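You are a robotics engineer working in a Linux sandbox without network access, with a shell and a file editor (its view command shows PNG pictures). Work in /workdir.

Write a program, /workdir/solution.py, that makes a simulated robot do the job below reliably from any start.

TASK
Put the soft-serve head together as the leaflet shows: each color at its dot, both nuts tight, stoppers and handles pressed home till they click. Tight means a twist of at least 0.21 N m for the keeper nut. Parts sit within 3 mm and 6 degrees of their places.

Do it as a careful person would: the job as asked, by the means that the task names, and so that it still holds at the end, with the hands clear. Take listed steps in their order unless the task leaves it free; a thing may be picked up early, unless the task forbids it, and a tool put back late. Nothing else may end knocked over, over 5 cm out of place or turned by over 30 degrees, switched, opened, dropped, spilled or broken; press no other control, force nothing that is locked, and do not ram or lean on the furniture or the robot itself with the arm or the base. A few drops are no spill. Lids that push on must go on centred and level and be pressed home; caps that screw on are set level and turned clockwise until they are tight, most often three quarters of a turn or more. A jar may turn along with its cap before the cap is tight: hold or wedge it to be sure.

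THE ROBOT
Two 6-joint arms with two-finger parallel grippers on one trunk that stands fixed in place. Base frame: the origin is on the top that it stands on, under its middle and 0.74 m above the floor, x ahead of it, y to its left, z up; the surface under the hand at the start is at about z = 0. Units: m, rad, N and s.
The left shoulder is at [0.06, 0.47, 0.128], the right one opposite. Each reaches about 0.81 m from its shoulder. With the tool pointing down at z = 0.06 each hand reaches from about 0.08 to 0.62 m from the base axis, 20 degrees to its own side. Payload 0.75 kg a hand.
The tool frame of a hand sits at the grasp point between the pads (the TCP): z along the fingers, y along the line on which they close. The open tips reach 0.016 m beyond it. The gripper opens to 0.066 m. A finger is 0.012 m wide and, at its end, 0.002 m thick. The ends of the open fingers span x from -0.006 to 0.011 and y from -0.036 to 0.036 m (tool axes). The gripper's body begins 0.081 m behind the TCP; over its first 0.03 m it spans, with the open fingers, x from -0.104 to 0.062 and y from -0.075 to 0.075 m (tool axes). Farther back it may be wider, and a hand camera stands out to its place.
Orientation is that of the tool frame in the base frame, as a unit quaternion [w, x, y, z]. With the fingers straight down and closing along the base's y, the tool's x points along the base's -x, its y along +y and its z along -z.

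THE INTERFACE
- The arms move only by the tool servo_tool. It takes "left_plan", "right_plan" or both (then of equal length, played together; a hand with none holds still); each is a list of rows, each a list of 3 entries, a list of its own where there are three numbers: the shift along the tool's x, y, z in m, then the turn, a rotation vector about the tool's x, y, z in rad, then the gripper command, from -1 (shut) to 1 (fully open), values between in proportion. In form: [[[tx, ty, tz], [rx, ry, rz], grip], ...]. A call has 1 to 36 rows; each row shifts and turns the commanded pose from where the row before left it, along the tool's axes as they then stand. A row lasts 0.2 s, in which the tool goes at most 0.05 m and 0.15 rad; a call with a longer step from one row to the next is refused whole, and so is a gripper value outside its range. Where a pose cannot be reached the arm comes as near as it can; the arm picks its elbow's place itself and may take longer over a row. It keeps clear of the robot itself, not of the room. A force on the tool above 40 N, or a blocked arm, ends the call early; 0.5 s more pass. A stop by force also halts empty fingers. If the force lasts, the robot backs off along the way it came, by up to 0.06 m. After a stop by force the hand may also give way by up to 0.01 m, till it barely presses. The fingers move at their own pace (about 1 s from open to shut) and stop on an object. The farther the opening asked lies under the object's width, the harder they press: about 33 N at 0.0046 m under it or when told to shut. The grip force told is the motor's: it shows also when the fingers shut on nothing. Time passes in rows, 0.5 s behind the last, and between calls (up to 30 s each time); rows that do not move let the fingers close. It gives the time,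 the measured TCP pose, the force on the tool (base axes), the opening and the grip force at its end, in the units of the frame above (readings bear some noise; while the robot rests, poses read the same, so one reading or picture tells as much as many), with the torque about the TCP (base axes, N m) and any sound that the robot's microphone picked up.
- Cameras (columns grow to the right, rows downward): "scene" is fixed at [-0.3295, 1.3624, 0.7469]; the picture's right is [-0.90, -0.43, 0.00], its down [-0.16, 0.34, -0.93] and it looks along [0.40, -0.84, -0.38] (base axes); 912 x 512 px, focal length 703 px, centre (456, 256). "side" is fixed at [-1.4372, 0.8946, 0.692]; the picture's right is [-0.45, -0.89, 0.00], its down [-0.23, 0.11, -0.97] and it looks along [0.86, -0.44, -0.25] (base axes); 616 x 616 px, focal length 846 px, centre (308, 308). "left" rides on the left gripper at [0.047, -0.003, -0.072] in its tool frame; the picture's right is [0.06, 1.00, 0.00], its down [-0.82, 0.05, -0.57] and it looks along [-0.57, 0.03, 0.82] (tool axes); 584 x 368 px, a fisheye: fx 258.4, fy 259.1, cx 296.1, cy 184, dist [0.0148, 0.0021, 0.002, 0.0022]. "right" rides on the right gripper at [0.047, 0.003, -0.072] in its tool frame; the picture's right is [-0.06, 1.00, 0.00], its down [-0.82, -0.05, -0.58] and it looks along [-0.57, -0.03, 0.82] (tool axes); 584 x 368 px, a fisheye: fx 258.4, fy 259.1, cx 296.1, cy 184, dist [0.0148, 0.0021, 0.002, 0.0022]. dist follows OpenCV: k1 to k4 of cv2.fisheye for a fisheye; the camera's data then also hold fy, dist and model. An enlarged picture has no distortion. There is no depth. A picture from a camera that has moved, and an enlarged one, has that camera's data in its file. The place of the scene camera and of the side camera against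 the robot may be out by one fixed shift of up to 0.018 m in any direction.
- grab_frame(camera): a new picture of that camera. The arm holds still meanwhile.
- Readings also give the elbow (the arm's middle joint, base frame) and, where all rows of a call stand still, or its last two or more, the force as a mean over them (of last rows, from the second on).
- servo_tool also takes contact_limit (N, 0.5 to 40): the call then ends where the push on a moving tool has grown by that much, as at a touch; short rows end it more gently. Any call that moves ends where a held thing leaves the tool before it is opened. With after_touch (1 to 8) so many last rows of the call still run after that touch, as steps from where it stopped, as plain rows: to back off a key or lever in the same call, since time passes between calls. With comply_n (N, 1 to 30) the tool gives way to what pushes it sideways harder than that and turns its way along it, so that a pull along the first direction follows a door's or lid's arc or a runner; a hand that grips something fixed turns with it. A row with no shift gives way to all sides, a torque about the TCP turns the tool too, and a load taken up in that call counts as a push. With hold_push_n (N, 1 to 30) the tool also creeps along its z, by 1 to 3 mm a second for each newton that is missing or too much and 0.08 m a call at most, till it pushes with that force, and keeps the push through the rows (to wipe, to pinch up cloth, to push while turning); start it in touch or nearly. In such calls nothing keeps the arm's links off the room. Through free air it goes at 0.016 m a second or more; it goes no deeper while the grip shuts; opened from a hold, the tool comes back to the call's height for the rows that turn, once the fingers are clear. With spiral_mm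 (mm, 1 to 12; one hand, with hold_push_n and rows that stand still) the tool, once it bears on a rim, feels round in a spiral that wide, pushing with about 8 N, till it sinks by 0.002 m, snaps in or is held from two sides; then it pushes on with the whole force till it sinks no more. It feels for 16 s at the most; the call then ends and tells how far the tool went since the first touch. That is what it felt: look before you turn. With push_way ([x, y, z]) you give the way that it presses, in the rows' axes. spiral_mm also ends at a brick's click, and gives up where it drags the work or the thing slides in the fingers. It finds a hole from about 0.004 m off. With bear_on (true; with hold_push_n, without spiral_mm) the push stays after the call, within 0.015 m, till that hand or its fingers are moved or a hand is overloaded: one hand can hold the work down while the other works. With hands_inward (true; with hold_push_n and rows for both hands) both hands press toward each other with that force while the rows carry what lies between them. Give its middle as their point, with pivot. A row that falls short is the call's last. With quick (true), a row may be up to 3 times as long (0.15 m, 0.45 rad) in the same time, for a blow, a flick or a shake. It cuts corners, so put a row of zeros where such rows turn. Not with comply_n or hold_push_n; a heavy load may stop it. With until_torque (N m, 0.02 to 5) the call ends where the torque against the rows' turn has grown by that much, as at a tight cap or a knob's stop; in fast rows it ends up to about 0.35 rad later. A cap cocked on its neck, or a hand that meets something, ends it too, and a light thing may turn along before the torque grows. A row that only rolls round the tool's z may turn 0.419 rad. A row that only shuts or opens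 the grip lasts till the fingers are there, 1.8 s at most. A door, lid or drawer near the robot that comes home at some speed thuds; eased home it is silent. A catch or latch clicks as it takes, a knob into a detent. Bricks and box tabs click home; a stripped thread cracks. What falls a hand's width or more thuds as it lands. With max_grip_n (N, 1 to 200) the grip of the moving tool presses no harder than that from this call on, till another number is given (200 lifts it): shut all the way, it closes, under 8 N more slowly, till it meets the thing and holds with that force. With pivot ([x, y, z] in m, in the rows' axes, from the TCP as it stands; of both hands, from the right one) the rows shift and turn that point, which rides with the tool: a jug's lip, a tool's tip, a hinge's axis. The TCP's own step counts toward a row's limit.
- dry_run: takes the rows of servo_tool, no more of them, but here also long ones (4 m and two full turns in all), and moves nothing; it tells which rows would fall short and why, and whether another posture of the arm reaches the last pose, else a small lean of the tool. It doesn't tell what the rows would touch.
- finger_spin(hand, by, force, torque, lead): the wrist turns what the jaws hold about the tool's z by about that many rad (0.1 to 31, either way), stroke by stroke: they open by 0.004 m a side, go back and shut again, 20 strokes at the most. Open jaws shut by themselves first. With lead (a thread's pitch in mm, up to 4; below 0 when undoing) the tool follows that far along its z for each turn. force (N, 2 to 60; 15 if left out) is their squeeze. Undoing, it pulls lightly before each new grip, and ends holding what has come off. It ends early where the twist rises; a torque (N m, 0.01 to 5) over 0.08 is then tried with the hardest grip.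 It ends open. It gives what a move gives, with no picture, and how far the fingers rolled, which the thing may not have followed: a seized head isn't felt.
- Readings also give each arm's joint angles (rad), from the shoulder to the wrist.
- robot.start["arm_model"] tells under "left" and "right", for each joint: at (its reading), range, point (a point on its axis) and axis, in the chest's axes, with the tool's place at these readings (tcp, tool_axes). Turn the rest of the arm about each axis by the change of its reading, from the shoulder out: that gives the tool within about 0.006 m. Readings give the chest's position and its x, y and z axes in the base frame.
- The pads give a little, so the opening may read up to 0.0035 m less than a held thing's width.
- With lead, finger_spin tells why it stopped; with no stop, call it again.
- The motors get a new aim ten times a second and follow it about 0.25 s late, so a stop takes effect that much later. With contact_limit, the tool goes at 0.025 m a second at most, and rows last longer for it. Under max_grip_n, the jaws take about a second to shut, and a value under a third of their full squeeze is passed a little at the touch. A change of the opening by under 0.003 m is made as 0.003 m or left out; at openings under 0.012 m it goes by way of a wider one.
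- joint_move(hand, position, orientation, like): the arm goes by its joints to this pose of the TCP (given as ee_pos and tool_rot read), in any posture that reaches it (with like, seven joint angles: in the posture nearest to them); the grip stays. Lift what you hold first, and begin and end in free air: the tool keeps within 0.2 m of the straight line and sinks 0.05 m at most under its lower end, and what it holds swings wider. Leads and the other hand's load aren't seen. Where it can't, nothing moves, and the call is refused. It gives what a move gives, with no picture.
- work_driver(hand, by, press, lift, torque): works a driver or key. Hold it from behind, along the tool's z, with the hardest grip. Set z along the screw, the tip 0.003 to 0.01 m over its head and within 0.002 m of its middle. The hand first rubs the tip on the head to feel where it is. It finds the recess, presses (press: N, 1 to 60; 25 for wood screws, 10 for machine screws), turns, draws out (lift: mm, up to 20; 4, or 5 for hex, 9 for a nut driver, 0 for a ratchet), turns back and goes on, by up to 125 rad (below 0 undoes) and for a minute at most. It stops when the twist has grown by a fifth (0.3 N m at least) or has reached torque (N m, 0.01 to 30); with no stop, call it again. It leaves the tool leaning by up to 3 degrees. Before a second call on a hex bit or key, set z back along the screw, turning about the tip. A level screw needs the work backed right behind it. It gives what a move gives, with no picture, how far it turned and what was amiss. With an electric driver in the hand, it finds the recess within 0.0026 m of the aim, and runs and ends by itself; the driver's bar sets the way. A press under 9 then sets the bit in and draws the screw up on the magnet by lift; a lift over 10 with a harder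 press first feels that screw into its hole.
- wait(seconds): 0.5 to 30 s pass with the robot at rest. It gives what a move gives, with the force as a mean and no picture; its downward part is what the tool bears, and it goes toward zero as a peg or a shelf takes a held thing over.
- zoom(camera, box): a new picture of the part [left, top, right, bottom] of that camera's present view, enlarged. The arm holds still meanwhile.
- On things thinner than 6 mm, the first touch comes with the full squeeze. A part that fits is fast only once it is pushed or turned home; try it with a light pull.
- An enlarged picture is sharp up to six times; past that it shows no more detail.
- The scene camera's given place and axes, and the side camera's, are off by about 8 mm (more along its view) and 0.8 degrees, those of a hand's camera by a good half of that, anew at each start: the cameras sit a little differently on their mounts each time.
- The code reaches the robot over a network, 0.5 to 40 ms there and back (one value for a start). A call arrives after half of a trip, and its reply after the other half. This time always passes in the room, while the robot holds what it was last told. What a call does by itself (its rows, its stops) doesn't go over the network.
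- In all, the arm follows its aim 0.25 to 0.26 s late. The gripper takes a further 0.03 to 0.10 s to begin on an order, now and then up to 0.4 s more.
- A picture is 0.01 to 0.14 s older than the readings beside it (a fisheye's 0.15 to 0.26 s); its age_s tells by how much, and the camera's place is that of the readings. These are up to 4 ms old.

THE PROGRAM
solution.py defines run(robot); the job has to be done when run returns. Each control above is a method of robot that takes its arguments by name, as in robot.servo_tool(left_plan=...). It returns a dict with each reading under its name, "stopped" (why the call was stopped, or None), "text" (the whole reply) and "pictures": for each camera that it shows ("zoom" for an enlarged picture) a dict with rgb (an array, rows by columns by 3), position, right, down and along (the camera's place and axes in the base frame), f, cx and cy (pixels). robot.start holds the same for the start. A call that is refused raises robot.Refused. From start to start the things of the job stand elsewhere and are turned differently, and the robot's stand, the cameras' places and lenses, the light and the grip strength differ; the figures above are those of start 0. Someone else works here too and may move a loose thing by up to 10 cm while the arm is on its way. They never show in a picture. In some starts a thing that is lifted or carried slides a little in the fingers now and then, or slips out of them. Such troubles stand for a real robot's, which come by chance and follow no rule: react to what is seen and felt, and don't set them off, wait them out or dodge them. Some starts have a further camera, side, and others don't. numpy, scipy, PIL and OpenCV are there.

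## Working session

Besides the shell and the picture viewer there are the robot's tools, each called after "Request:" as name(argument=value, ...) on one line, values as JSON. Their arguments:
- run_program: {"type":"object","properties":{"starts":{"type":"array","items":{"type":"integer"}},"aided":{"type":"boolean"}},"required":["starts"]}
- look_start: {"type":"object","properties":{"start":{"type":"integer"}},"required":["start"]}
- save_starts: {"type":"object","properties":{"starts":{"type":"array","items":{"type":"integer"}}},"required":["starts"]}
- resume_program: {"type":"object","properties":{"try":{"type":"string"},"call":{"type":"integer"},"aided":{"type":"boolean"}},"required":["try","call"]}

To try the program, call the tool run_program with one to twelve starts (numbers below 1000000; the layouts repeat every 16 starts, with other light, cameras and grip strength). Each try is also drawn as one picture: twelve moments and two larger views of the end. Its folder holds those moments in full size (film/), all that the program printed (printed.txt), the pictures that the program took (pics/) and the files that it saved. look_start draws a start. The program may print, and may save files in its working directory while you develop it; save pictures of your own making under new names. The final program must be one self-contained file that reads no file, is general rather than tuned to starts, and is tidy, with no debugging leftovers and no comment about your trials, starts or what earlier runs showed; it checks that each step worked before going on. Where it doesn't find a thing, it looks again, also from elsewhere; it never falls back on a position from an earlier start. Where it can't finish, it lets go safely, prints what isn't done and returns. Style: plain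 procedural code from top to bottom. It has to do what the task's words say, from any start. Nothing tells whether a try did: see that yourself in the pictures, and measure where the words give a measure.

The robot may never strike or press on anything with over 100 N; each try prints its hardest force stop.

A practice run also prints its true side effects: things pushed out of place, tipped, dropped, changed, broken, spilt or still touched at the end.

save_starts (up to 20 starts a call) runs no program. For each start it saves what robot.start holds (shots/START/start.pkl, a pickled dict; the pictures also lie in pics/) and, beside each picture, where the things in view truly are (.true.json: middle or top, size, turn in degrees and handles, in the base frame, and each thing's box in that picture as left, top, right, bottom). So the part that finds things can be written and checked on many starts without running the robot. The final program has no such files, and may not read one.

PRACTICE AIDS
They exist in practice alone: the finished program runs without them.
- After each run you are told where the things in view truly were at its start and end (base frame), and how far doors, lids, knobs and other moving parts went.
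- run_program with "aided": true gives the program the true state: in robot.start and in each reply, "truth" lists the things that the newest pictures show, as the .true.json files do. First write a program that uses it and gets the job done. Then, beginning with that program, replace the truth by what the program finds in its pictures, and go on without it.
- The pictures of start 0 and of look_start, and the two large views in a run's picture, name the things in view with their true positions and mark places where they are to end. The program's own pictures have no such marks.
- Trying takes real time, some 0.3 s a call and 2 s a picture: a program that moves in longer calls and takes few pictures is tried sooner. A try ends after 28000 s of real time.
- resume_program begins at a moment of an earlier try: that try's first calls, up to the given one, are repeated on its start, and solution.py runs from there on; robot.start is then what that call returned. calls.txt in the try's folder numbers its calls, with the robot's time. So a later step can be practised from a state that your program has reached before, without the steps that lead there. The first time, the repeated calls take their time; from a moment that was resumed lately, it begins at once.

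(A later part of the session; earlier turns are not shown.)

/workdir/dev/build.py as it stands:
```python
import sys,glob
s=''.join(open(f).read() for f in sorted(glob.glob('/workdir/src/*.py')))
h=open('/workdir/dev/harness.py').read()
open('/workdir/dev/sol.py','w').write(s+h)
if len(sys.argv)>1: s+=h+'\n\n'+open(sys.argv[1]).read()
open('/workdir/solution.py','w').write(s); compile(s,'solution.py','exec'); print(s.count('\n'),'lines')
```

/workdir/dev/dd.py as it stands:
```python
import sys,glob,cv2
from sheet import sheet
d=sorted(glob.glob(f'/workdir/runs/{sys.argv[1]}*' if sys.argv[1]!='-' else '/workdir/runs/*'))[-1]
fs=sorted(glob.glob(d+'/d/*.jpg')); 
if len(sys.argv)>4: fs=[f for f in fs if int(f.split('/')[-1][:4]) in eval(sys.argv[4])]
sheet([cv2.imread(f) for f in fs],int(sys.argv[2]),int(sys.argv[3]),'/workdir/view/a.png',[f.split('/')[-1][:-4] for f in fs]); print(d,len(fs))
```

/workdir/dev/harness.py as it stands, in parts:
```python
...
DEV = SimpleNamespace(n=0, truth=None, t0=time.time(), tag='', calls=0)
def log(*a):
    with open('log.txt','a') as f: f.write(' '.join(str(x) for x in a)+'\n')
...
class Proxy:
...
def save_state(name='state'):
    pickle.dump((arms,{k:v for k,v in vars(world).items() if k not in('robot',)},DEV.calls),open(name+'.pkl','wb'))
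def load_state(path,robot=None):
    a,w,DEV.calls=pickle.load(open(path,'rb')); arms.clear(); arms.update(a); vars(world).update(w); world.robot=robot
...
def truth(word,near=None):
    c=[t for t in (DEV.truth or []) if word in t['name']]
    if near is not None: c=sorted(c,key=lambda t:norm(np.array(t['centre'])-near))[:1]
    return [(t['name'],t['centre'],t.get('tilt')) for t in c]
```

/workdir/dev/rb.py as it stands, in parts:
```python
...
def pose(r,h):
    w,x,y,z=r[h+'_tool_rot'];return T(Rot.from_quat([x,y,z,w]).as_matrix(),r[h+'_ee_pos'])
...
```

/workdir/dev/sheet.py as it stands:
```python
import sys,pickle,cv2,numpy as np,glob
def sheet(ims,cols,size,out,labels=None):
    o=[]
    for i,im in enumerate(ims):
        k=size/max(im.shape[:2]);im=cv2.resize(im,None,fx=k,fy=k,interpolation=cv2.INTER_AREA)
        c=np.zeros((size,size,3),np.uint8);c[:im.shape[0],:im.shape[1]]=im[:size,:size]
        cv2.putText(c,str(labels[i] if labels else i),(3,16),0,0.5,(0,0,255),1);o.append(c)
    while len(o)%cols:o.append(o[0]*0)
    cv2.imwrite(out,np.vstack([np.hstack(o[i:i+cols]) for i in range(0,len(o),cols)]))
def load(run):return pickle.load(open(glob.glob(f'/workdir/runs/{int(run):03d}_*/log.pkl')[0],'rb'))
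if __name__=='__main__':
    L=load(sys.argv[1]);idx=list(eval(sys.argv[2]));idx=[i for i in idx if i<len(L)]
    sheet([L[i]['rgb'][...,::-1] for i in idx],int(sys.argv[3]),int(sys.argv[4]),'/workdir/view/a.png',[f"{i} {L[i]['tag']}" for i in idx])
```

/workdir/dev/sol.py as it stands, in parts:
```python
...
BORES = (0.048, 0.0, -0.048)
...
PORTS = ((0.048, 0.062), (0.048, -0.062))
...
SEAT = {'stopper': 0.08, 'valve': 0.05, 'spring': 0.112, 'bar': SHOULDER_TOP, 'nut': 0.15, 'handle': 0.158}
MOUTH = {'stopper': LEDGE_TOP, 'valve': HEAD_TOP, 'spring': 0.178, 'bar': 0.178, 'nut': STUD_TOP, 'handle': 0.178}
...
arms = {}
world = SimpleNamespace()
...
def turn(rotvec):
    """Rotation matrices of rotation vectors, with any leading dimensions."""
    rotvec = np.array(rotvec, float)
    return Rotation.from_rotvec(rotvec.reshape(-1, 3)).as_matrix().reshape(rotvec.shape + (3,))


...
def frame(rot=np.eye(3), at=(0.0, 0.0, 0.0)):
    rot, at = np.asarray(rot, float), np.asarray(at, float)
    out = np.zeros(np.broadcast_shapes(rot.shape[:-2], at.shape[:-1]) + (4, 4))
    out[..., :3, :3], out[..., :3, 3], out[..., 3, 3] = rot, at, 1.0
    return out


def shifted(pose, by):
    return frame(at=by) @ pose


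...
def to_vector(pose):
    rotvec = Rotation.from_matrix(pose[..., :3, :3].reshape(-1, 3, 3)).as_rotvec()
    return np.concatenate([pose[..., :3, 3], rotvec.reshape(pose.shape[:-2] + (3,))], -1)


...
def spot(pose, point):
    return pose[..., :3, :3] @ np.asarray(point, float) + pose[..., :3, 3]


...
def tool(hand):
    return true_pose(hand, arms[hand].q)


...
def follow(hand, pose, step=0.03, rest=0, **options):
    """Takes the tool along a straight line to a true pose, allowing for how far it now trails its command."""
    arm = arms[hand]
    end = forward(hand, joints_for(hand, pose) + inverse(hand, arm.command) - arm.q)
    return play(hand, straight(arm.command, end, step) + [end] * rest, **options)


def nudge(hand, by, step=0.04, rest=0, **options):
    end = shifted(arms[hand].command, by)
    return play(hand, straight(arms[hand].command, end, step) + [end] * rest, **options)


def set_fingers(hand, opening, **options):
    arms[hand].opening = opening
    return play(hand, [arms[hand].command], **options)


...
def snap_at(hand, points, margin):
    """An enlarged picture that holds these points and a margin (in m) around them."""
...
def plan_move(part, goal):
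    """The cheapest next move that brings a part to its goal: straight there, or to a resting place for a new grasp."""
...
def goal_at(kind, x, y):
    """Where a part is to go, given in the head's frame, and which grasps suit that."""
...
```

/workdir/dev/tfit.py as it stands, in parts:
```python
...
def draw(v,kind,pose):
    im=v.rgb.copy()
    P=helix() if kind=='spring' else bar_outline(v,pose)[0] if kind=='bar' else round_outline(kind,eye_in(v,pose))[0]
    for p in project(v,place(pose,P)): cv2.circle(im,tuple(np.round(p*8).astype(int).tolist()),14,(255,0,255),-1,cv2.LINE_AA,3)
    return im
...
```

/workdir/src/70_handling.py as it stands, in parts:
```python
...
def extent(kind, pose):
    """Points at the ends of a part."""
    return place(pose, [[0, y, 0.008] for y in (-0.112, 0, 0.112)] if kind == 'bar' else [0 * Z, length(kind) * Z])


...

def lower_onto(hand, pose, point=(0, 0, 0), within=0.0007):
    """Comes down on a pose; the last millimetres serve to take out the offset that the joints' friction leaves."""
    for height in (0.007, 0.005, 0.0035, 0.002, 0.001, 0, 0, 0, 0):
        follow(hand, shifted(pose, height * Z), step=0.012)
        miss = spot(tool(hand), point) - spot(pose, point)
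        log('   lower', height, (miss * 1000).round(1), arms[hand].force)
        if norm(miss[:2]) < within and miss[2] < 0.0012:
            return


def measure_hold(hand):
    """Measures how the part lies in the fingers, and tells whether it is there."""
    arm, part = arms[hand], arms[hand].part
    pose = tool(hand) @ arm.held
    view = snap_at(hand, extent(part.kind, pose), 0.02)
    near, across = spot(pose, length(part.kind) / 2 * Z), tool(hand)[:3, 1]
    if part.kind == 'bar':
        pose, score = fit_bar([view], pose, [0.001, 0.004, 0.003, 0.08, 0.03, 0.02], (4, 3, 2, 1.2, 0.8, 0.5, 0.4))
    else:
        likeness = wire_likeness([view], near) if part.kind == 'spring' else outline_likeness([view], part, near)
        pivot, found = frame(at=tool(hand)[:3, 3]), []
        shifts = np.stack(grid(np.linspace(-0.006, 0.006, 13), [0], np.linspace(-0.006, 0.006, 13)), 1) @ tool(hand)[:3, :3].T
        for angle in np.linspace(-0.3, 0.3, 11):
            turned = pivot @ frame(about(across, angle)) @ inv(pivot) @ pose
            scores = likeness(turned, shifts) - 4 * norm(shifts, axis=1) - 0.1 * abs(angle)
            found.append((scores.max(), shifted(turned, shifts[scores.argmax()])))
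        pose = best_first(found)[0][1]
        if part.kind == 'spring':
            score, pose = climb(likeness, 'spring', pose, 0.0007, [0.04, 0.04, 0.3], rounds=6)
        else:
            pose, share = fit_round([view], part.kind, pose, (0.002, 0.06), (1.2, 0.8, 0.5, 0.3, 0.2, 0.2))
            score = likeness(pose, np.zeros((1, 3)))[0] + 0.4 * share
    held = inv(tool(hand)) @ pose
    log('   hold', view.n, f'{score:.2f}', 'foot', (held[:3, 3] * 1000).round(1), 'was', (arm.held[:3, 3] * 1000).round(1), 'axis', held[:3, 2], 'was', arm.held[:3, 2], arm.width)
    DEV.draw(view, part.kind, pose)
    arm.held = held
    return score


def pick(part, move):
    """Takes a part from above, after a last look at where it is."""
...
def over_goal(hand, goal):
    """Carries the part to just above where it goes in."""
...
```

View /workdir/view/a.png

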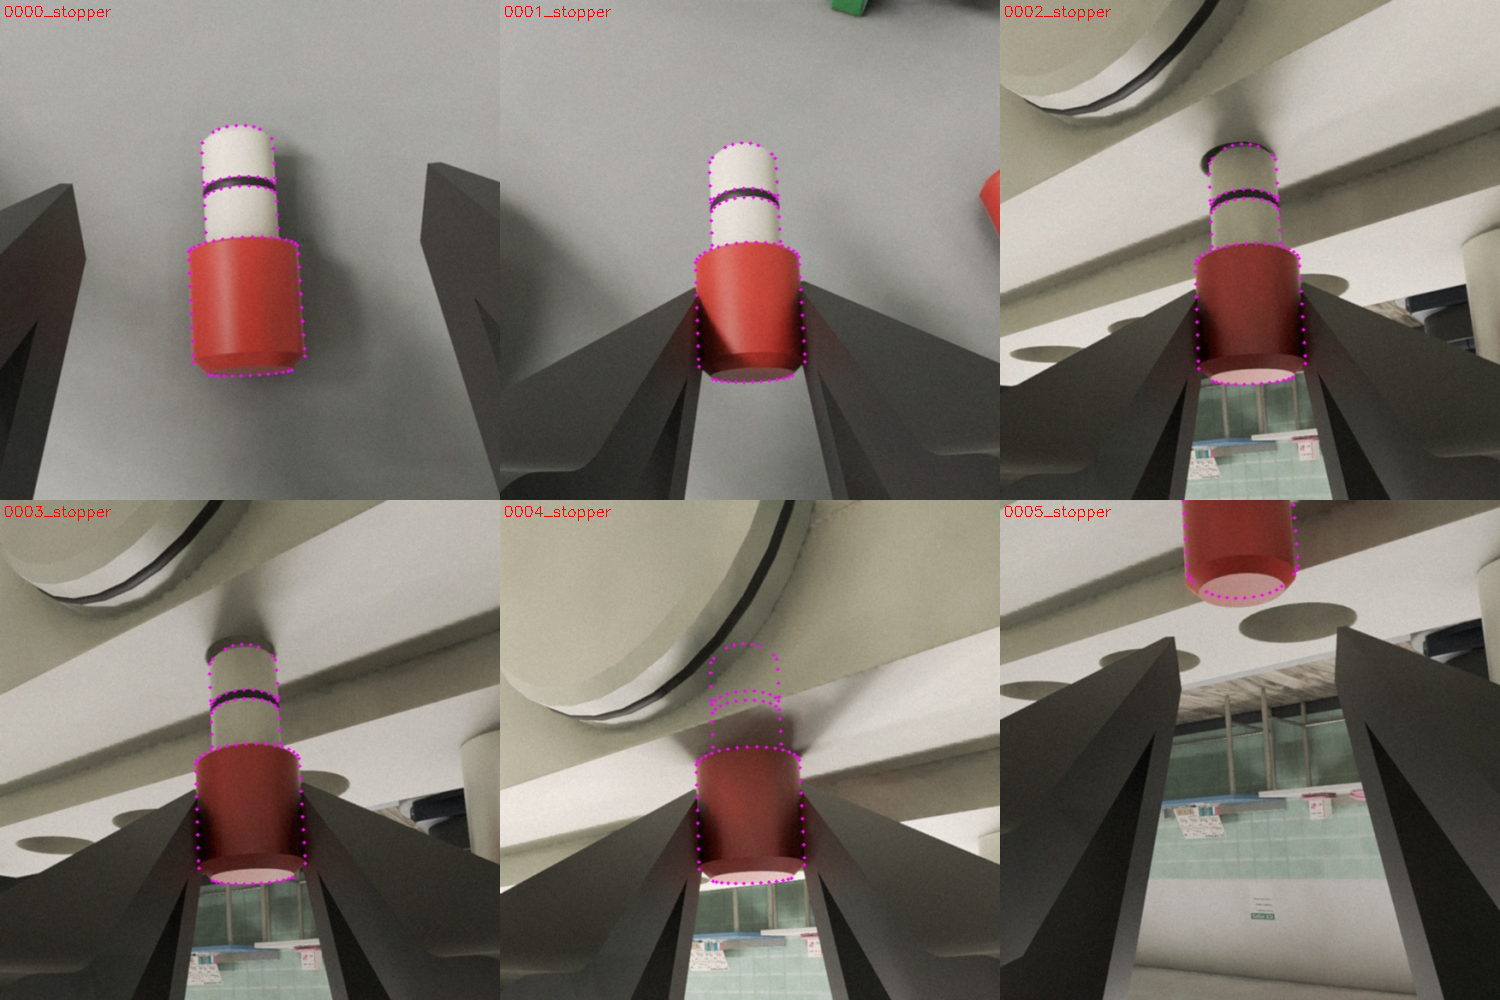

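```bash
cd /workdir
python3 - <<'E'
p='src/70_handling.py'; s=open(p).read()
a=s.index("def lower_onto"); b=s.index("def measure_hold")
s=s[:a]+'''def lower_onto(hand, pose, point=(0, 0, 0), within=0.0006):
    """Comes down on a pose; the last millimetres serve to take out the offset that the joints' friction leaves."""
    follow(hand, shifted(pose, 0.012 * Z), step=0.008)
    for count in range(10):
        miss = spot(tool(hand), point) - spot(pose, point)
        log('   lower', (miss * 1000).round(1), (to_vector(tool(hand) @ inv(pose))[3:] * 1000).round(), arms[hand].force)
        if norm(miss[:2]) < within and miss[2] < 0.001:
            return
        height = miss[2] - np.clip(0.5 * miss[2] + 0.0005, 0, max(miss[2], 0))
        follow(hand, shifted(pose, height * Z), step=0.0015)


'''+s[b:]
open(p,'w').write(s)
E
cat > exp/common.py <<'E'
def aimed(hand,goal,T):
    arm=arms[hand]; G=T@arm.held
    return frame(turn(np.cross(G[:3,2],Z))@G[:3,:3],goal.pose[:3,3])@inv(arm.held) if arm.part.kind!='bar' else T
def trial(part,goal,limit,deep=.012,stay=False):
    move=plan_move(part,goal); hand=move.hand; arm=arms[hand]
    log('=====',part.kind,part.colour,hand,round(move.cost,2),round(move.pick,2),round(move.end,2),move.rest is not None,'call',DEV.calls)
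    pick(part,move)
    T=over_goal(hand,goal); measure_hold(hand); foot=arm.held[:3,3]; T=aimed(hand,goal,T)
    lower_onto(hand,shifted(T,(MOUTH[part.kind]-SEAT[part.kind]+.002)*Z),foot)
    f0=arm.force[2]
    for k in range(40):
        z=spot(tool(hand),foot)[2]
        nudge(hand,-(.004 if z>MOUTH[part.kind]-.008 or z<SEAT[part.kind]+deep else .01)*Z,step=.002)
        log(k,(spot(inv(goal.pose)@tool(hand),foot)*1000).round(1),arm.force,arm.torque)
        if 'snap' in world.reply['text'] or arm.force[2]-f0>limit: break
    log('foot z',spot(tool(hand),foot)[2])
    measure_hold(hand); log(truth(part.kind,spot(tool(hand),foot)))
    if stay: return hand
    nudge(hand,.7*limit/1000*Z)
    set_fingers(hand,arm.width+.012); arm.part=None; part.pose=goal.pose; part.home=True
    follow(hand,shifted(tool(hand),(goal.rise+.02)*Z),step=.01,rest=1); DEV.draw(snap_at(hand,extent(part.kind,part.pose),.03),part.kind,goal.pose); log(truth(part.kind,goal.pose[:3,3]))
    return hand
def the(kind,colour=None): return [p for p in world.parts if p.kind==kind and not p.home and colour in(None,p.colour)][0]
E
cat exp/common.py > exp/s2.py; cat >> exp/s2.py <<'E'
def run(robot):
    load_state('/workdir/runs/011_start2/state.pkl',Proxy(robot))
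    try:
        for k in (0,1): trial(the('stopper'),goal_at('stopper',*PORTS[k]),25)
        for k in (2,1,0): trial(the('valve',world.dots[k]),goal_at('valve',0,BORES[k]),10)
    except Exception: log(traceback.format_exc())
    save_state()
E
python3 dev/build.py exp/s2.py
```

```text
1514 lines
```

Request:
resume_program(try="011_start2", call=130, aided=true)

```text
start 2: the program ran to its end; ended at 489 s after 177 calls; force stops 0; side effects: none; picture: runs/014_start2/film.png
truly, at the start (base frame, m): chocolate draw valve middle [0.359, 0.222, 0.072], turned -102.0 degrees; return spring middle [0.215, 0.447, 0.015], turned 1.0 degrees; twist draw valve middle [0.382, 0.332, 0.072], turned -102.0 degrees; return spring middle [0.153, 0.201, 0.015], turned -156.0 degrees; vanilla draw valve middle [0.371, 0.277, 0.072], turned -102.0 degrees; return spring middle [0.165, 0.247, 0.015], turned 3.0 degrees; keeper bar middle [0.175, 0.029, 0.018], turned -70.0 degrees; chocolate draw handle middle [0.332, -0.225, 0.042], turned -90.0 degrees; twist draw handle middle [0.239, -0.404, 0.012], turned -94.0 degrees; vanilla draw handle middle [0.291, -0.192, 0.02], turned -133.0 degrees; prime stopper middle [0.085, -0.091, 0.009], turned 43.0 degrees; keeper nut middle [0.115, -0.229, 0.01], turned -141.0 degrees; prime stopper middle [0.152, -0.132, 0.009], turned -118.0 degrees; keeper nut middle [0.342, -0.378, 0.01], turned 28.0 degrees; valve board middle [0.329, 0.286, 0.014], turned -102.0 degrees; soft-serve head leaflet middle [0.516, -0.075, 0.133], turned -98.0 degrees
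truly, at the end (base frame, m): chocolate draw valve middle [0.28, 0.097, 0.114], turned 68.0 degrees; return spring middle [0.215, 0.447, 0.015], turned 1.0 degrees; twist draw valve middle [0.28, 0.051, 0.114], turned -102.0 degrees; return spring middle [0.153, 0.201, 0.015], turned -156.0 degrees; vanilla draw valve middle [0.28, 0.002, 0.114], turned -132.0 degrees; return spring middle [0.165, 0.247, 0.015], turned 3.0 degrees; keeper bar middle [0.175, 0.029, 0.018], turned -70.0 degrees; chocolate draw handle middle [0.332, -0.225, 0.042], turned -90.0 degrees; twist draw handle middle [0.239, -0.404, 0.012], turned -94.0 degrees; vanilla draw handle middle [0.291, -0.192, 0.02], turned -133.0 degrees; prime stopper middle [0.328, -0.012, 0.1], turned -31.0 degrees; keeper nut middle [0.115, -0.229, 0.01], turned -141.0 degrees; prime stopper middle [0.34, 0.125, 0.109], turned 77.0 degrees; keeper nut middle [0.342, -0.378, 0.01], turned 28.0 degrees; bar rest middle [0.175, 0.029, 0.007], turned -70.0 degrees; valve board middle [0.329, 0.286, 0.014], turned -102.0 degrees
```

```bash
cd /workdir; cat $(ls -d runs/* | tail -1)/log.txt | cut -c1-200; cd dev; python3 dd.py - 5 360
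```

```text
===== stopper red left 2.31 1.42 0.89 False call 69
   last look 0 0.79 [-0.0011  0.0006 -0.0014 -0.0003  0.0013 -0.0008]
   lower [ 2.2  0.4 13.8] [-0. -3.  5.] [ 0.8 -0.1  1.4]
   lower [-0.5  0.1  7.5] [-1.  5.  4.] [ 0.6 -0.8  2.1]
   lower [-1.2  0.8 -0.4] [ 6.  2. -2.] [-0.4  3.   2.8]
   lower [-1.   0.4 -0.3] [ 4.  1. -7.] [-1.   5.9  1.8]
   lower [ 0.1 -1.7  1.4] [-10.  -2.  -1.] [ 0.7 -0.6  0.5]
   lower [ 0.7 -1.  -0.3] [-3. -1.  4.] [ 1.  -1.6  3.1]
   lower [ 0.6 -0.9 -0.4] [-1.  1.  9.] [ 0.4 -5.6  4.2]
   lower [ 0.6 -0.8 -0.4] [-1.  1.  9.] [ 1.2 -5.5  3. ]
   lower [-0.1  0.3 -0.2] [ 3.  4. -0.] [ 1.  -4.7  3.9]
   grip 0.0165 32.8
   hold 1 0.44 foot [-15.8   0.1  41.3] was [-19.9   0.3  33.5] axis [ 0.46   -0.0073 -0.8879] was [ 0.7101 -0.0108 -0.704 ] 0.0165
   goal posture [0.1695] [-0.7804  0.5656  1.1724 -0.3368  1.7222 -0.8142]
   hold 2 0.73 foot [-5.8  0.7 40.3] was [-15.8   0.1  41.3] axis [ 0.3497 -0.0124 -0.9368] was [ 0.46   -0.0073 -0.8879] 0.0165
   lower [-1.6 -0.5  0.5] [ 21.  22. -10.] [ 3.2 -3.2  0.2]
   lower [-1.2 -0.2 -0.3] [ 6. -0.  4.] [ 3.8 -4.2  0. ]
   lower [ 0.3  0.2 -1.2] [ 1. -2.  2.] [ 2.7 -3.  -0.7]
0 [ 0.5  0.1 20.3] [ 4.3 -4.6  2.8] [ 0.06  0.02 -0.05]
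1 [ 0.6  0.  20.3] [ 3.9 -3.3  5.1] [ 0.05  0.05 -0.05]
2 [ 0.6 -0.  20.2] [ 2.7 -3.1  7.6] [ 0.11  0.03 -0.03]
3 [ 0.6  0.1 20.2] [ 2.5 -0.8 10.7] [ 0.12  0.05 -0.06]
4 [ 0.5 -0.  20.1] [ 1.2 -0.4 15.9] [ 0.15  0.04 -0.01]
5 [ 0.6  0.  20. ] [-0.2  1.3 18.9] [ 0.2   0.04 -0.02]
6 [ 0.5 -0.3 19.7] [-1.7  2.8 22.5] [ 0.22  0.07 -0.02]
7 [ 0.5 -0.4 19.6] [-3.1  5.6 27.9] [ 0.38  0.18 -0.01]
foot z 0.09959599682440035
   hold 3 0.69 foot [-13.8   0.8  39.1] was [-5.8  0.7 40.3] axis [ 0.523  -0.0147 -0.8522] was [ 0.3497 -0.0124 -0.9368] 0.0165
[('prime stopper', [0.335, 0.113, 0.12], 26)]
[('prime stopper', [0.34, 0.125, 0.109], 90)]
===== stopper red right 2.26 1.52 0.74 False call 96
   last look 5 0.95 [-0.0002  0.0005  0.0001  0.0018  0.0054  0.0066]
   lower [-0.6 -0.8 11.6] [-4. -2.  8.] [0.3 0.5 1.2]
   lower [-0.4 -1.   4.5] [-7. -1.  4.] [ 0.2 -0.3  1.6]
   lower [-1.   0.6  2.4] [4. 6. 1.] [-0.2  0.3  0.7]
   lower [-0.9  0.7 -0.1] [ 4.  1. -0.] [0.3 1.1 1.2]
   lower [-0.5 -0.4 -1.1] [-4. -2.  5.] [0.2 0.7 6.9]
   grip 0.0165 33.0
   hold 6 0.72 foot [26.9  0.1 33.3] was [27.1  0.1 33.2] axis [-0.7174 -0.0025 -0.6966] was [-0.713  -0.0048 -0.7012] 0.0165
   goal posture [0.4346] [ 0.7759  0.7656  0.9422  0.7609  1.6387 -1.8438]
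   hold 7 0.67 foot [26.9  0.1 33.2] was [26.9  0.1 33.3] axis [-0.7143 -0.0042 -0.6999] was [-0.7174 -0.0025 -0.6966] 0.0165
   lower [ 0.6 -0.3  5.5] [-13.   6.  -3.] [5.7 5.6 0.4]
   lower [-0.1 -0.   2.4] [-3.  1.  1.] [6.1 6.1 0.7]
   lower [-0.3  0.2  1.4] [-1. -0.  2.] [5.9 4.6 0. ]
   lower [-0.1  0.2 -0.5] [ 1. -2.  1.] [ 6.1  4.7 -0.2]
0 [-0.5  0.4 19. ] [5.4 6.1 1.2] [-0.04  0.1   0.08]
1 [-0.4  0.5 16.1] [4.2 4.3 0.4] [-0.01  0.05  0.08]
2 [-0.5  0.3 13. ] [4.6 3.8 0.3] [-0.05  0.11  0.06]
3 [-0.6  0.2 10.4] [ 5.5  5.4 -0.4] [-0.01  0.1   0.1 ]
4 [-0.7  0.2  6.9] [5.  4.4 0.5] [0.01 0.07 0.02]
5 [-0.6  0.2  4.1] [4.3 4.8 0.2] [0.   0.07 0.06]
6 [-0.3  0.5  1.8] [3.8 4.2 0.3] [-0.02  0.06  0.04]
7 [-0.4  0.7  1. ] [4.4 3.1 5.3] [-0.09  0.04  0.08]
8 [-0.5  0.7  0.9] [4.2 4.  7.8] [-0.1   0.07  0.07]
9 [-0.4  0.7  0.7] [4.5 1.5 9.4] [-0.19  0.12  0.1 ]
   [call 121 t=342.1] None :: heard: snap
10 [-0.2  1.   0.2] [ 2.9  1.6 11.6] [-0.35  0.17  0.11]
foot z 0.08022053671744361
   hold 8 0.40 foot [19.9 -0.1 38.4] was [26.9  0.1 33.2] axis [-0.5142  0.0019 -0.8577] was [-0.7143 -0.0042 -0.6999] 0.0165
[('prime stopper', [0.328, -0.012, 0.1], 1)]
[('prime stopper', [0.328, -0.012, 0.1], 0)]
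===== valve yellow left 0.08 0.04 0.04 False call 124
   last look 10 0.84 [-0.0003 -0.0004  0.0007 -0.0067  0.0024 -0.    ]
   lower [ 0.1  0.3 13.1] [ 2.  4. -4.] [-0.3 -0.9  1.2]
   lower [-0.3 -0.2  4.4] [-1. -4. -1.] [ 0.3 -0.4  0.7]
   lower [-1.  -0.2  2.7] [-2.  1. -2.] [-0.5  0.3  1.6]
   lower [-0.3 -0.8  0.5] [-2.  1. -2.] [ 0.3 -1.   1.8]
   grip 0.0108 32.6
   hold 11 0.93 foot [ 31.1   0.5 110.8] was [ 32.6  -0.6 110.4] axis [-0.2487 -0.0032 -0.9686] was [-0.2586  0.0056 -0.966 ] 0.0108
   goal posture [0.0346] [-1.1314  0.3972  1.2563 -0.0202  1.2218  0.0679]
   hold 12 0.70 foot [ 30.9   0.6 111.1] was [ 31.1   0.5 110.8] axis [-0.2466 -0.0039 -0.9691] was [-0.2487 -0.0032 -0.9686] 0.0108
   lower [ 0.3 -0.   6.6] [4. 1. 0.] [ 2.8 -4.5  0.1]
   lower [-0.   1.   3.3] [7. 1. 1.] [ 1.9 -5.9  1.7]
   lower [-0.2 -0.1  1.4] [-3.  1.  3.] [ 2.5 -6.9  0.5]
   lower [0.1 0.4 0.2] [-2. -1. -5.] [ 2.8 -6.6  1.7]
0 [ 0.2  0.3 58.4] [ 3.1 -7.2  1.2] [0.06 0.06 0.  ]
1 [ 0.2 -0.  56.2] [ 2.1 -5.1  0.6] [0.1  0.05 0.01]
2 [ 0.1 -0.  50.7] [ 3.2 -5.4  0.8] [ 0.08  0.07 -0.04]
3 [-0.1  0.4 40.1] [ 2.6 -4.5  1.1] [0.04 0.07 0.02]
4 [-0.1  0.4 30.9] [ 2.7 -6.   0.7] [0.02 0.08 0.02]
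5 [ 0.   0.3 21.5] [ 2.5 -6.   0.7] [0.01 0.   0.03]
6 [ 0.2  0.2 12.3] [ 2.6 -5.8  0.5] [-0.03  0.03  0.02]
7 [ 0.1 -0.2  4.6] [ 2.  -4.1  0.4] [0.01 0.   0.01]
8 [ 0.3 -0.1  0.9] [ 2.9 -3.9  0.8] [ 0.02  0.04 -0.01]
9 [ 0.4 -0.6 -0.1] [ 1.2 -3.3  4.9] [ 0.27  0.09 -0.01]
10 [ 0.8 -1.5 -0.1] [ 1.  -2.3  7. ] [ 0.25  0.11 -0.01]
11 [ 1.4 -2.7 -0.1] [ 0.4 -1.8  8.9] [ 0.28  0.13 -0.02]
12 [ 2.  -4.4  0.1] [-0.2 -2.4 11.1] [0.27 0.12 0.  ]
13 [ 2.7 -6.  -0.2] [ 1.  -2.3 13.9] [ 0.3   0.05 -0.01]
foot z 0.04976829937650419
   hold 13 0.53 foot [ 35.1   0.5 109.8] was [ 30.9   0.6 111.1] axis [-0.2887 -0.0026 -0.9574] was [-0.2466 -0.0039 -0.9691] 0.0108
[('vanilla draw valve', [0.28, 0.001, 0.114], 0)]
[('vanilla draw valve', [0.28, 0.002, 0.114], 0)]
===== valve blue left 0.0 0.0 0.0 False call 154
   last look 15 0.79 [-0.0002 -0.0005  0.001  -0.0037  0.0022 -0.    ]
   lower [ 0.3  0.9 13.8] [-2. -2.  4.] [3.  0.1 0.4]
   lower [0.2 0.8 9. ] [-2. -9.  7.] [ 1.7 -1.3  0.6]
   lower [0.4 0.2 4.8] [-3. -7.  4.] [-1.1  0.4  0.4]
   lower [0.3 0.1 3.6] [-2. -4.  2.] [-1.1  0.8  0.6]
   lower [-0.4 -0.2  0.9] [ 2.  0. -0.] [0.5 0.1 1.8]
   grip 0.0108 32.9
   hold 16 0.77 foot [  2.6  -1.8 114.5] was [  3.1  -0.3 114.1] axis [-0.002   0.0194 -0.9998] was [-0.0041  0.0029 -1.    ] 0.0108
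   goal posture [0.0003] [-1.091   0.4217  1.1986  0.0005  1.5238 -1.9876]
   hold 17 0.62 foot [  2.6  -1.8 114.5] was [  2.6  -1.8 114.5] axis [-0.0025  0.0194 -0.9998] was [-0.002   0.0194 -0.9998] 0.0108
   lower [-0.7  1.9  8. ] [ 9.  3. -0.] [ 1.6 -2.  -1.3]
   lower [-1.6 -0.3  6.1] [-4.  3.  3.] [ 3.  -5.9  1.8]
   lower [1.6 0.3 5.8] [-5. -6.  6.] [ 0.7 -2.  -0.1]
   lower [1.3 1.1 3.4] [ 1. -3.  3.] [ 2.5 -3.6  1.9]
   lower [ 0.3 -1.5  0.7] [-7. -0. -2.] [ 1.9 -3.7  0.5]
   lower [-0.1 -1.2  0.4] [-6.  2. -2.] [ 1.3 -2.9 -0.1]
   lower [-0.2  2.4  1.7] [ 6. -1. -2.] [-0.5  2.5 -2.2]
   lower [ 0.8 -0.1  0.7] [-1. -4. -4.] [ 2.1 -3.   1.3]
   lower [-1.3 -1.3  0.8] [-4.  1. -0.] [ 1.3 -0.3  0.8]
   lower [-1.6 -0.4  1. ] [-2.  2.  4.] [-1.8  1.8 -1.5]
0 [ 0.7  0.5 55.5] [ 0.9 -2.8  0. ] [ 0.    0.07 -0.04]
1 [ 1.   0.4 50.8] [ 0.  -4.4  0.4] [ 0.05  0.08 -0.02]
2 [ 0.7  0.1 38.9] [ 2.3 -3.8  0.4] [0.06 0.12 0.03]
3 [ 1.1  0.6 26.9] [ 3.2 -6.   1.5] [0.03 0.02 0.02]
4 [ 1.3  0.3 17. ] [ 2.4 -4.   0.8] [0.08 0.08 0.02]
5 [1.3 0.4 7.6] [ 2.9 -5.7  0.8] [ 0.11  0.06 -0.05]
6 [1.4 0.7 3.3] [ 2.1 -4.3  1.1] [0.   0.02 0.01]
7 [1.2 0.5 0.1] [ 1.5 -5.   1.1] [ 0.06  0.06 -0.01]
8 [ 1.3  0.3 -0.1] [ 2.4 -4.4  4.8] [ 0.1   0.01 -0.02]
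9 [ 1.5 -0.1 -0.2] [-0.1 -1.8  7.6] [0.13 0.07 0.01]
10 [ 2.1 -0.8 -0.1] [ 0.5 -2.3 10.6] [ 0.22  0.12 -0.01]
11 [ 2.7 -1.4 -0.1] [-0.2  1.  12.6] [ 0.23  0.13 -0.01]
foot z 0.049885777588704064
   hold 18 0.46 foot [  2.3   0.9 114.1] was [  2.6  -1.8 114.5] axis [ 0.0031 -0.0068 -1.    ] was [-0.0025  0.0194 -0.9998] 0.0108
[('twist draw valve', [0.281, 0.05, 0.114], 1)]
[('twist draw valve', [0.28, 0.051, 0.114], 0)]
===== valve brown left 0.0 0.0 0.0 False call 189
   last look 20 0.79 [-0.      0.0001  0.0007 -0.0043  0.0043 -0.    ]
   lower [ 0.1 -0.2 12.2] [-1.  2. -5.] [ 2.9 -2.8  0.5]
   lower [0.3 0.1 7.4] [-5. -6. -5.] [ 2.4 -1.7  0.8]
   lower [1.  0.4 6.6] [-7. -6.  2.] [ 0.3 -1.   0.6]
   lower [0.4 1.  4.3] [-4. -8.  4.] [ 0.6 -0.2  0.8]
   lower [-0.5  0.8  1.9] [-0. -0.  4.] [0.2 0.3 0.7]
   lower [-0.7  0.2  0.5] [ 1.  2. -0.] [-1.3  0.3  0.5]
   grip 0.0106 32.9
   hold 21 0.76 foot [  3.   -1.1 114.2] was [  3.   -0.6 114.1] axis [-0.0035  0.0125 -0.9999] was [-0.0051  0.0058 -1.    ] 0.0106
   goal posture [0.0002] [-1.0511  0.2474  1.4632  0.0004  1.403   1.7159]
   hold 22 0.60 foot [  2.7  -0.6 114.6] was [  3.   -1.1 114.2] axis [-0.0042  0.0073 -1.    ] was [-0.0035  0.0125 -0.9999] 0.0106
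   lower [0.  2.7 7.9] [4. 5. 0.] [ 0.6 -2.1 -0.3]
   lower [ 0.9 -1.4  8.4] [-6. -3.  2.] [ 1.3 -3.1  0.9]
   lower [-0.5 -0.9  3.7] [-3.  2.  0.] [ 1.3 -0.1 -1.2]
   lower [ 0.3 -0.1  3.8] [ 2. -4. -2.] [ 1.5 -3.4  0.8]
   lower [-1.6 -1.3 -1.6] [-1. -0. -2.] [ 3.3 -3.6  1.2]
   lower [-0.6 -0.  -2.9] [ 1.  0. -2.] [ 1.6 -5.2  1.1]
   lower [ 0.2  0.5 -3. ] [-1.  2.  1.] [ 1.3 -2.9 -0.3]
0 [ 0.7  0.  57.3] [ 2.7 -3.4  1.1] [0.08 0.05 0.  ]
1 [ 0.5  0.4 52.8] [ 2.3 -4.4  1. ] [ 0.09  0.06 -0.02]
2 [ 0.3  0.4 49.2] [ 3.  -3.7  0.5] [0.08 0.07 0.02]
3 [ 0.   0.5 38.9] [ 2.1 -4.1  0.5] [ 0.04  0.03 -0.01]
4 [-0.1  0.5 28.1] [ 1.6 -5.   0.9] [ 0.01  0.02 -0.02]
5 [-0.1  0.6 19.9] [ 1.8 -3.6  0.3] [0.04 0.04 0.01]
6 [-0.1  0.6 10.8] [ 1.2 -3.6  0.8] [ 0.    0.03 -0.02]
7 [-0.2  0.4  7.4] [ 1.1 -3.3  0.3] [-0.01  0.07 -0.02]
8 [-0.1  0.   3.6] [ 3.1 -5.   0.6] [-0.03  0.03  0.02]
9 [-0.1 -0.3  0.5] [ 2.3 -5.5  3.5] [0.19 0.06 0.  ]
10 [ 0.4 -0.6  0.1] [ 1.5 -4.4  7.1] [0.24 0.09 0.02]
11 [ 0.8 -1.4  0.1] [ 0.9 -3.6 10.8] [ 0.3   0.15 -0.01]
foot z 0.050139989714207855
   hold 23 0.45 foot [  1.4  -0.5 114.7] was [  2.7  -0.6 114.6] axis [ 0.0063  0.0074 -1.    ] was [-0.0042  0.0073 -1.    ] 0.0106
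[('chocolate draw valve', [0.28, 0.099, 0.114], 1)]
[('chocolate draw valve', [0.28, 0.097, 0.114], 0)]
/workdir/runs/014_start2 25
```

View /workdir/view/a.png

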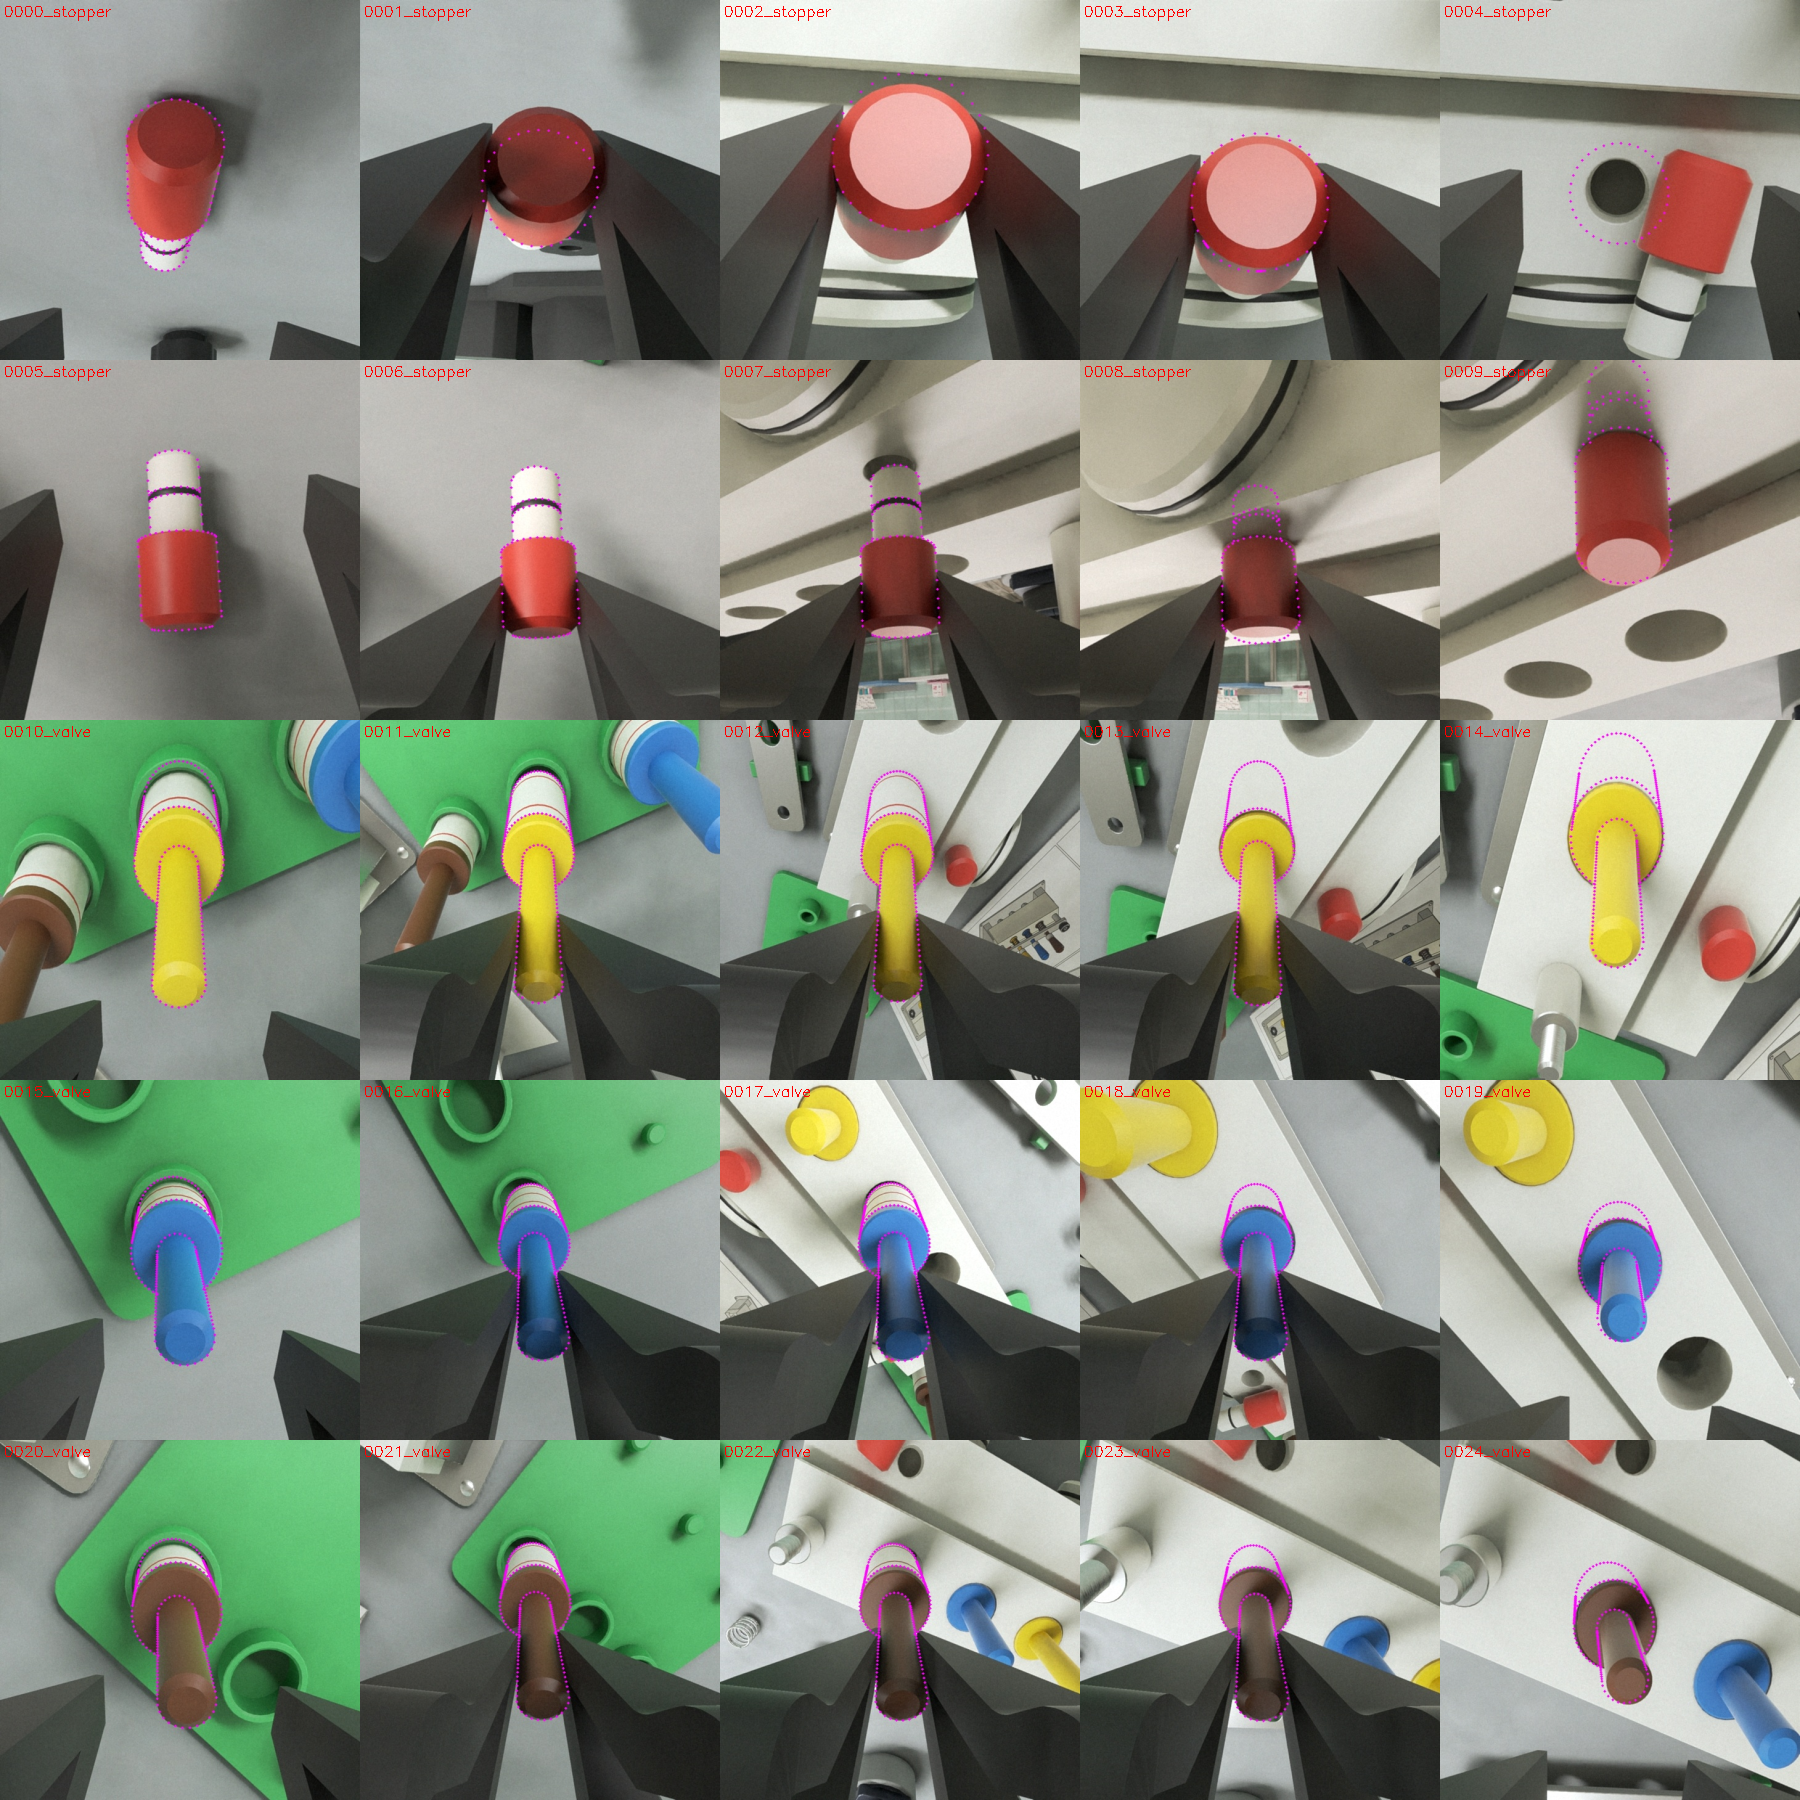

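```bash
cd /workdir; tail -1 runs/014_start2/calls.txt
python3 - <<'E'
p='/workdir/exp/common.py'; s=open(p).read()
s=s.replace("log(k,(spot(inv(goal.pose)@tool(hand),foot)*1000).round(1),arm.force,arm.torque)","log(k,(spot(inv(goal.pose)@tool(hand),foot)*1000).round(1),arm.force)")
s=s.replace("    measure_hold(hand); log(truth(part.kind,spot(tool(hand),foot)))\n","    DEV.draw(snap_at(hand,extent(part.kind,goal.pose),.02),part.kind,tool(hand)@arm.held); log(truth(part.kind,spot(tool(hand),foot)))\n")
open(p,'w').write(s)
p='/workdir/src/70_handling.py'; s=open(p).read()
s=s.replace("        log('   lower', (miss * 1000).round(1), (to_vector(tool(hand) @ inv(pose))[3:] * 1000).round(), arms[hand].force)\n        if norm(miss[:2]) < within and miss[2] < 0.001:\n            return\n","        if norm(miss[:2]) < within and miss[2] < 0.001:\n            break\n")
s=s.replace("        follow(hand, shifted(pose, height * Z), step=0.0015)\n","        follow(hand, shifted(pose, height * Z), step=0.0015)\n    log('   lower', count, ((spot(tool(hand), point) - spot(pose, point)) * 1000).round(1), (to_vector(tool(hand) @ inv(pose))[3:] * 1000).round(), arms[hand].force)\n")
open(p,'w').write(s)
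E
cat exp/common.py > exp/s3.py; cat >> exp/s3.py <<'E'
def run(robot):
    load_state('/workdir/runs/014_start2/state.pkl',Proxy(robot))
    try:
        for k in (2,1,0): trial(the('spring'),goal_at('spring',0,BORES[k]),5)
        trial(the('bar'),goal_at('bar',0,0),10,.03)
    except Exception: log(traceback.format_exc())
    save_state()
E
python3 dev/build.py exp/s3.py
```

```text
307 489.1 s zoom
1514 lines
```

Request:
resume_program(try="014_start2", call=307, aided=true)

```text
start 2: the program ran to its end; ended at 659 s after 125 calls; force stops 0; side effects: none; picture: runs/015_start2/film.png
truly, at the start (base frame, m): chocolate draw valve middle [0.359, 0.222, 0.072], turned -102.0 degrees; return spring middle [0.215, 0.447, 0.015], turned 1.0 degrees; twist draw valve middle [0.382, 0.332, 0.072], turned -102.0 degrees; return spring middle [0.153, 0.201, 0.015], turned -156.0 degrees; vanilla draw valve middle [0.371, 0.277, 0.072], turned -102.0 degrees; return spring middle [0.165, 0.247, 0.015], turned 3.0 degrees; keeper bar middle [0.175, 0.029, 0.018], turned -70.0 degrees; chocolate draw handle middle [0.332, -0.225, 0.042], turned -90.0 degrees; twist draw handle middle [0.239, -0.404, 0.012], turned -94.0 degrees; vanilla draw handle middle [0.291, -0.192, 0.02], turned -133.0 degrees; prime stopper middle [0.085, -0.091, 0.009], turned 43.0 degrees; keeper nut middle [0.115, -0.229, 0.01], turned -141.0 degrees; prime stopper middle [0.152, -0.132, 0.009], turned -118.0 degrees; keeper nut middle [0.342, -0.378, 0.01], turned 28.0 degrees; valve board middle [0.329, 0.286, 0.014], turned -102.0 degrees; soft-serve head leaflet middle [0.516, -0.075, 0.133], turned -98.0 degrees
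truly, at the end (base frame, m): chocolate draw valve middle [0.28, 0.097, 0.114], turned 68.0 degrees; return spring middle [0.28, 0.002, 0.127], turned 137.0 degrees; twist draw valve middle [0.28, 0.05, 0.114], turned -98.0 degrees; return spring middle [0.205, 0.121, 0.015], turned 139.0 degrees; vanilla draw valve middle [0.28, 0.002, 0.114], turned -133.0 degrees; return spring middle [0.281, 0.05, 0.127], turned -12.0 degrees; keeper bar middle [0.28, 0.05, 0.145], turned 0.0 degrees; chocolate draw handle middle [0.332, -0.225, 0.042], turned -90.0 degrees; twist draw handle middle [0.239, -0.404, 0.012], turned -94.0 degrees; vanilla draw handle middle [0.291, -0.192, 0.02], turned -133.0 degrees; prime stopper middle [0.328, -0.012, 0.1], turned -31.0 degrees; keeper nut middle [0.115, -0.229, 0.01], turned -141.0 degrees; prime stopper middle [0.34, 0.125, 0.109], turned 77.0 degrees; keeper nut middle [0.342, -0.378, 0.01], turned 28.0 degrees; bar rest middle [0.175, 0.029, 0.007], turned -70.0 degrees; soft-serve head leaflet middle [0.516, -0.075, 0.133], turned -98.0 degrees
```

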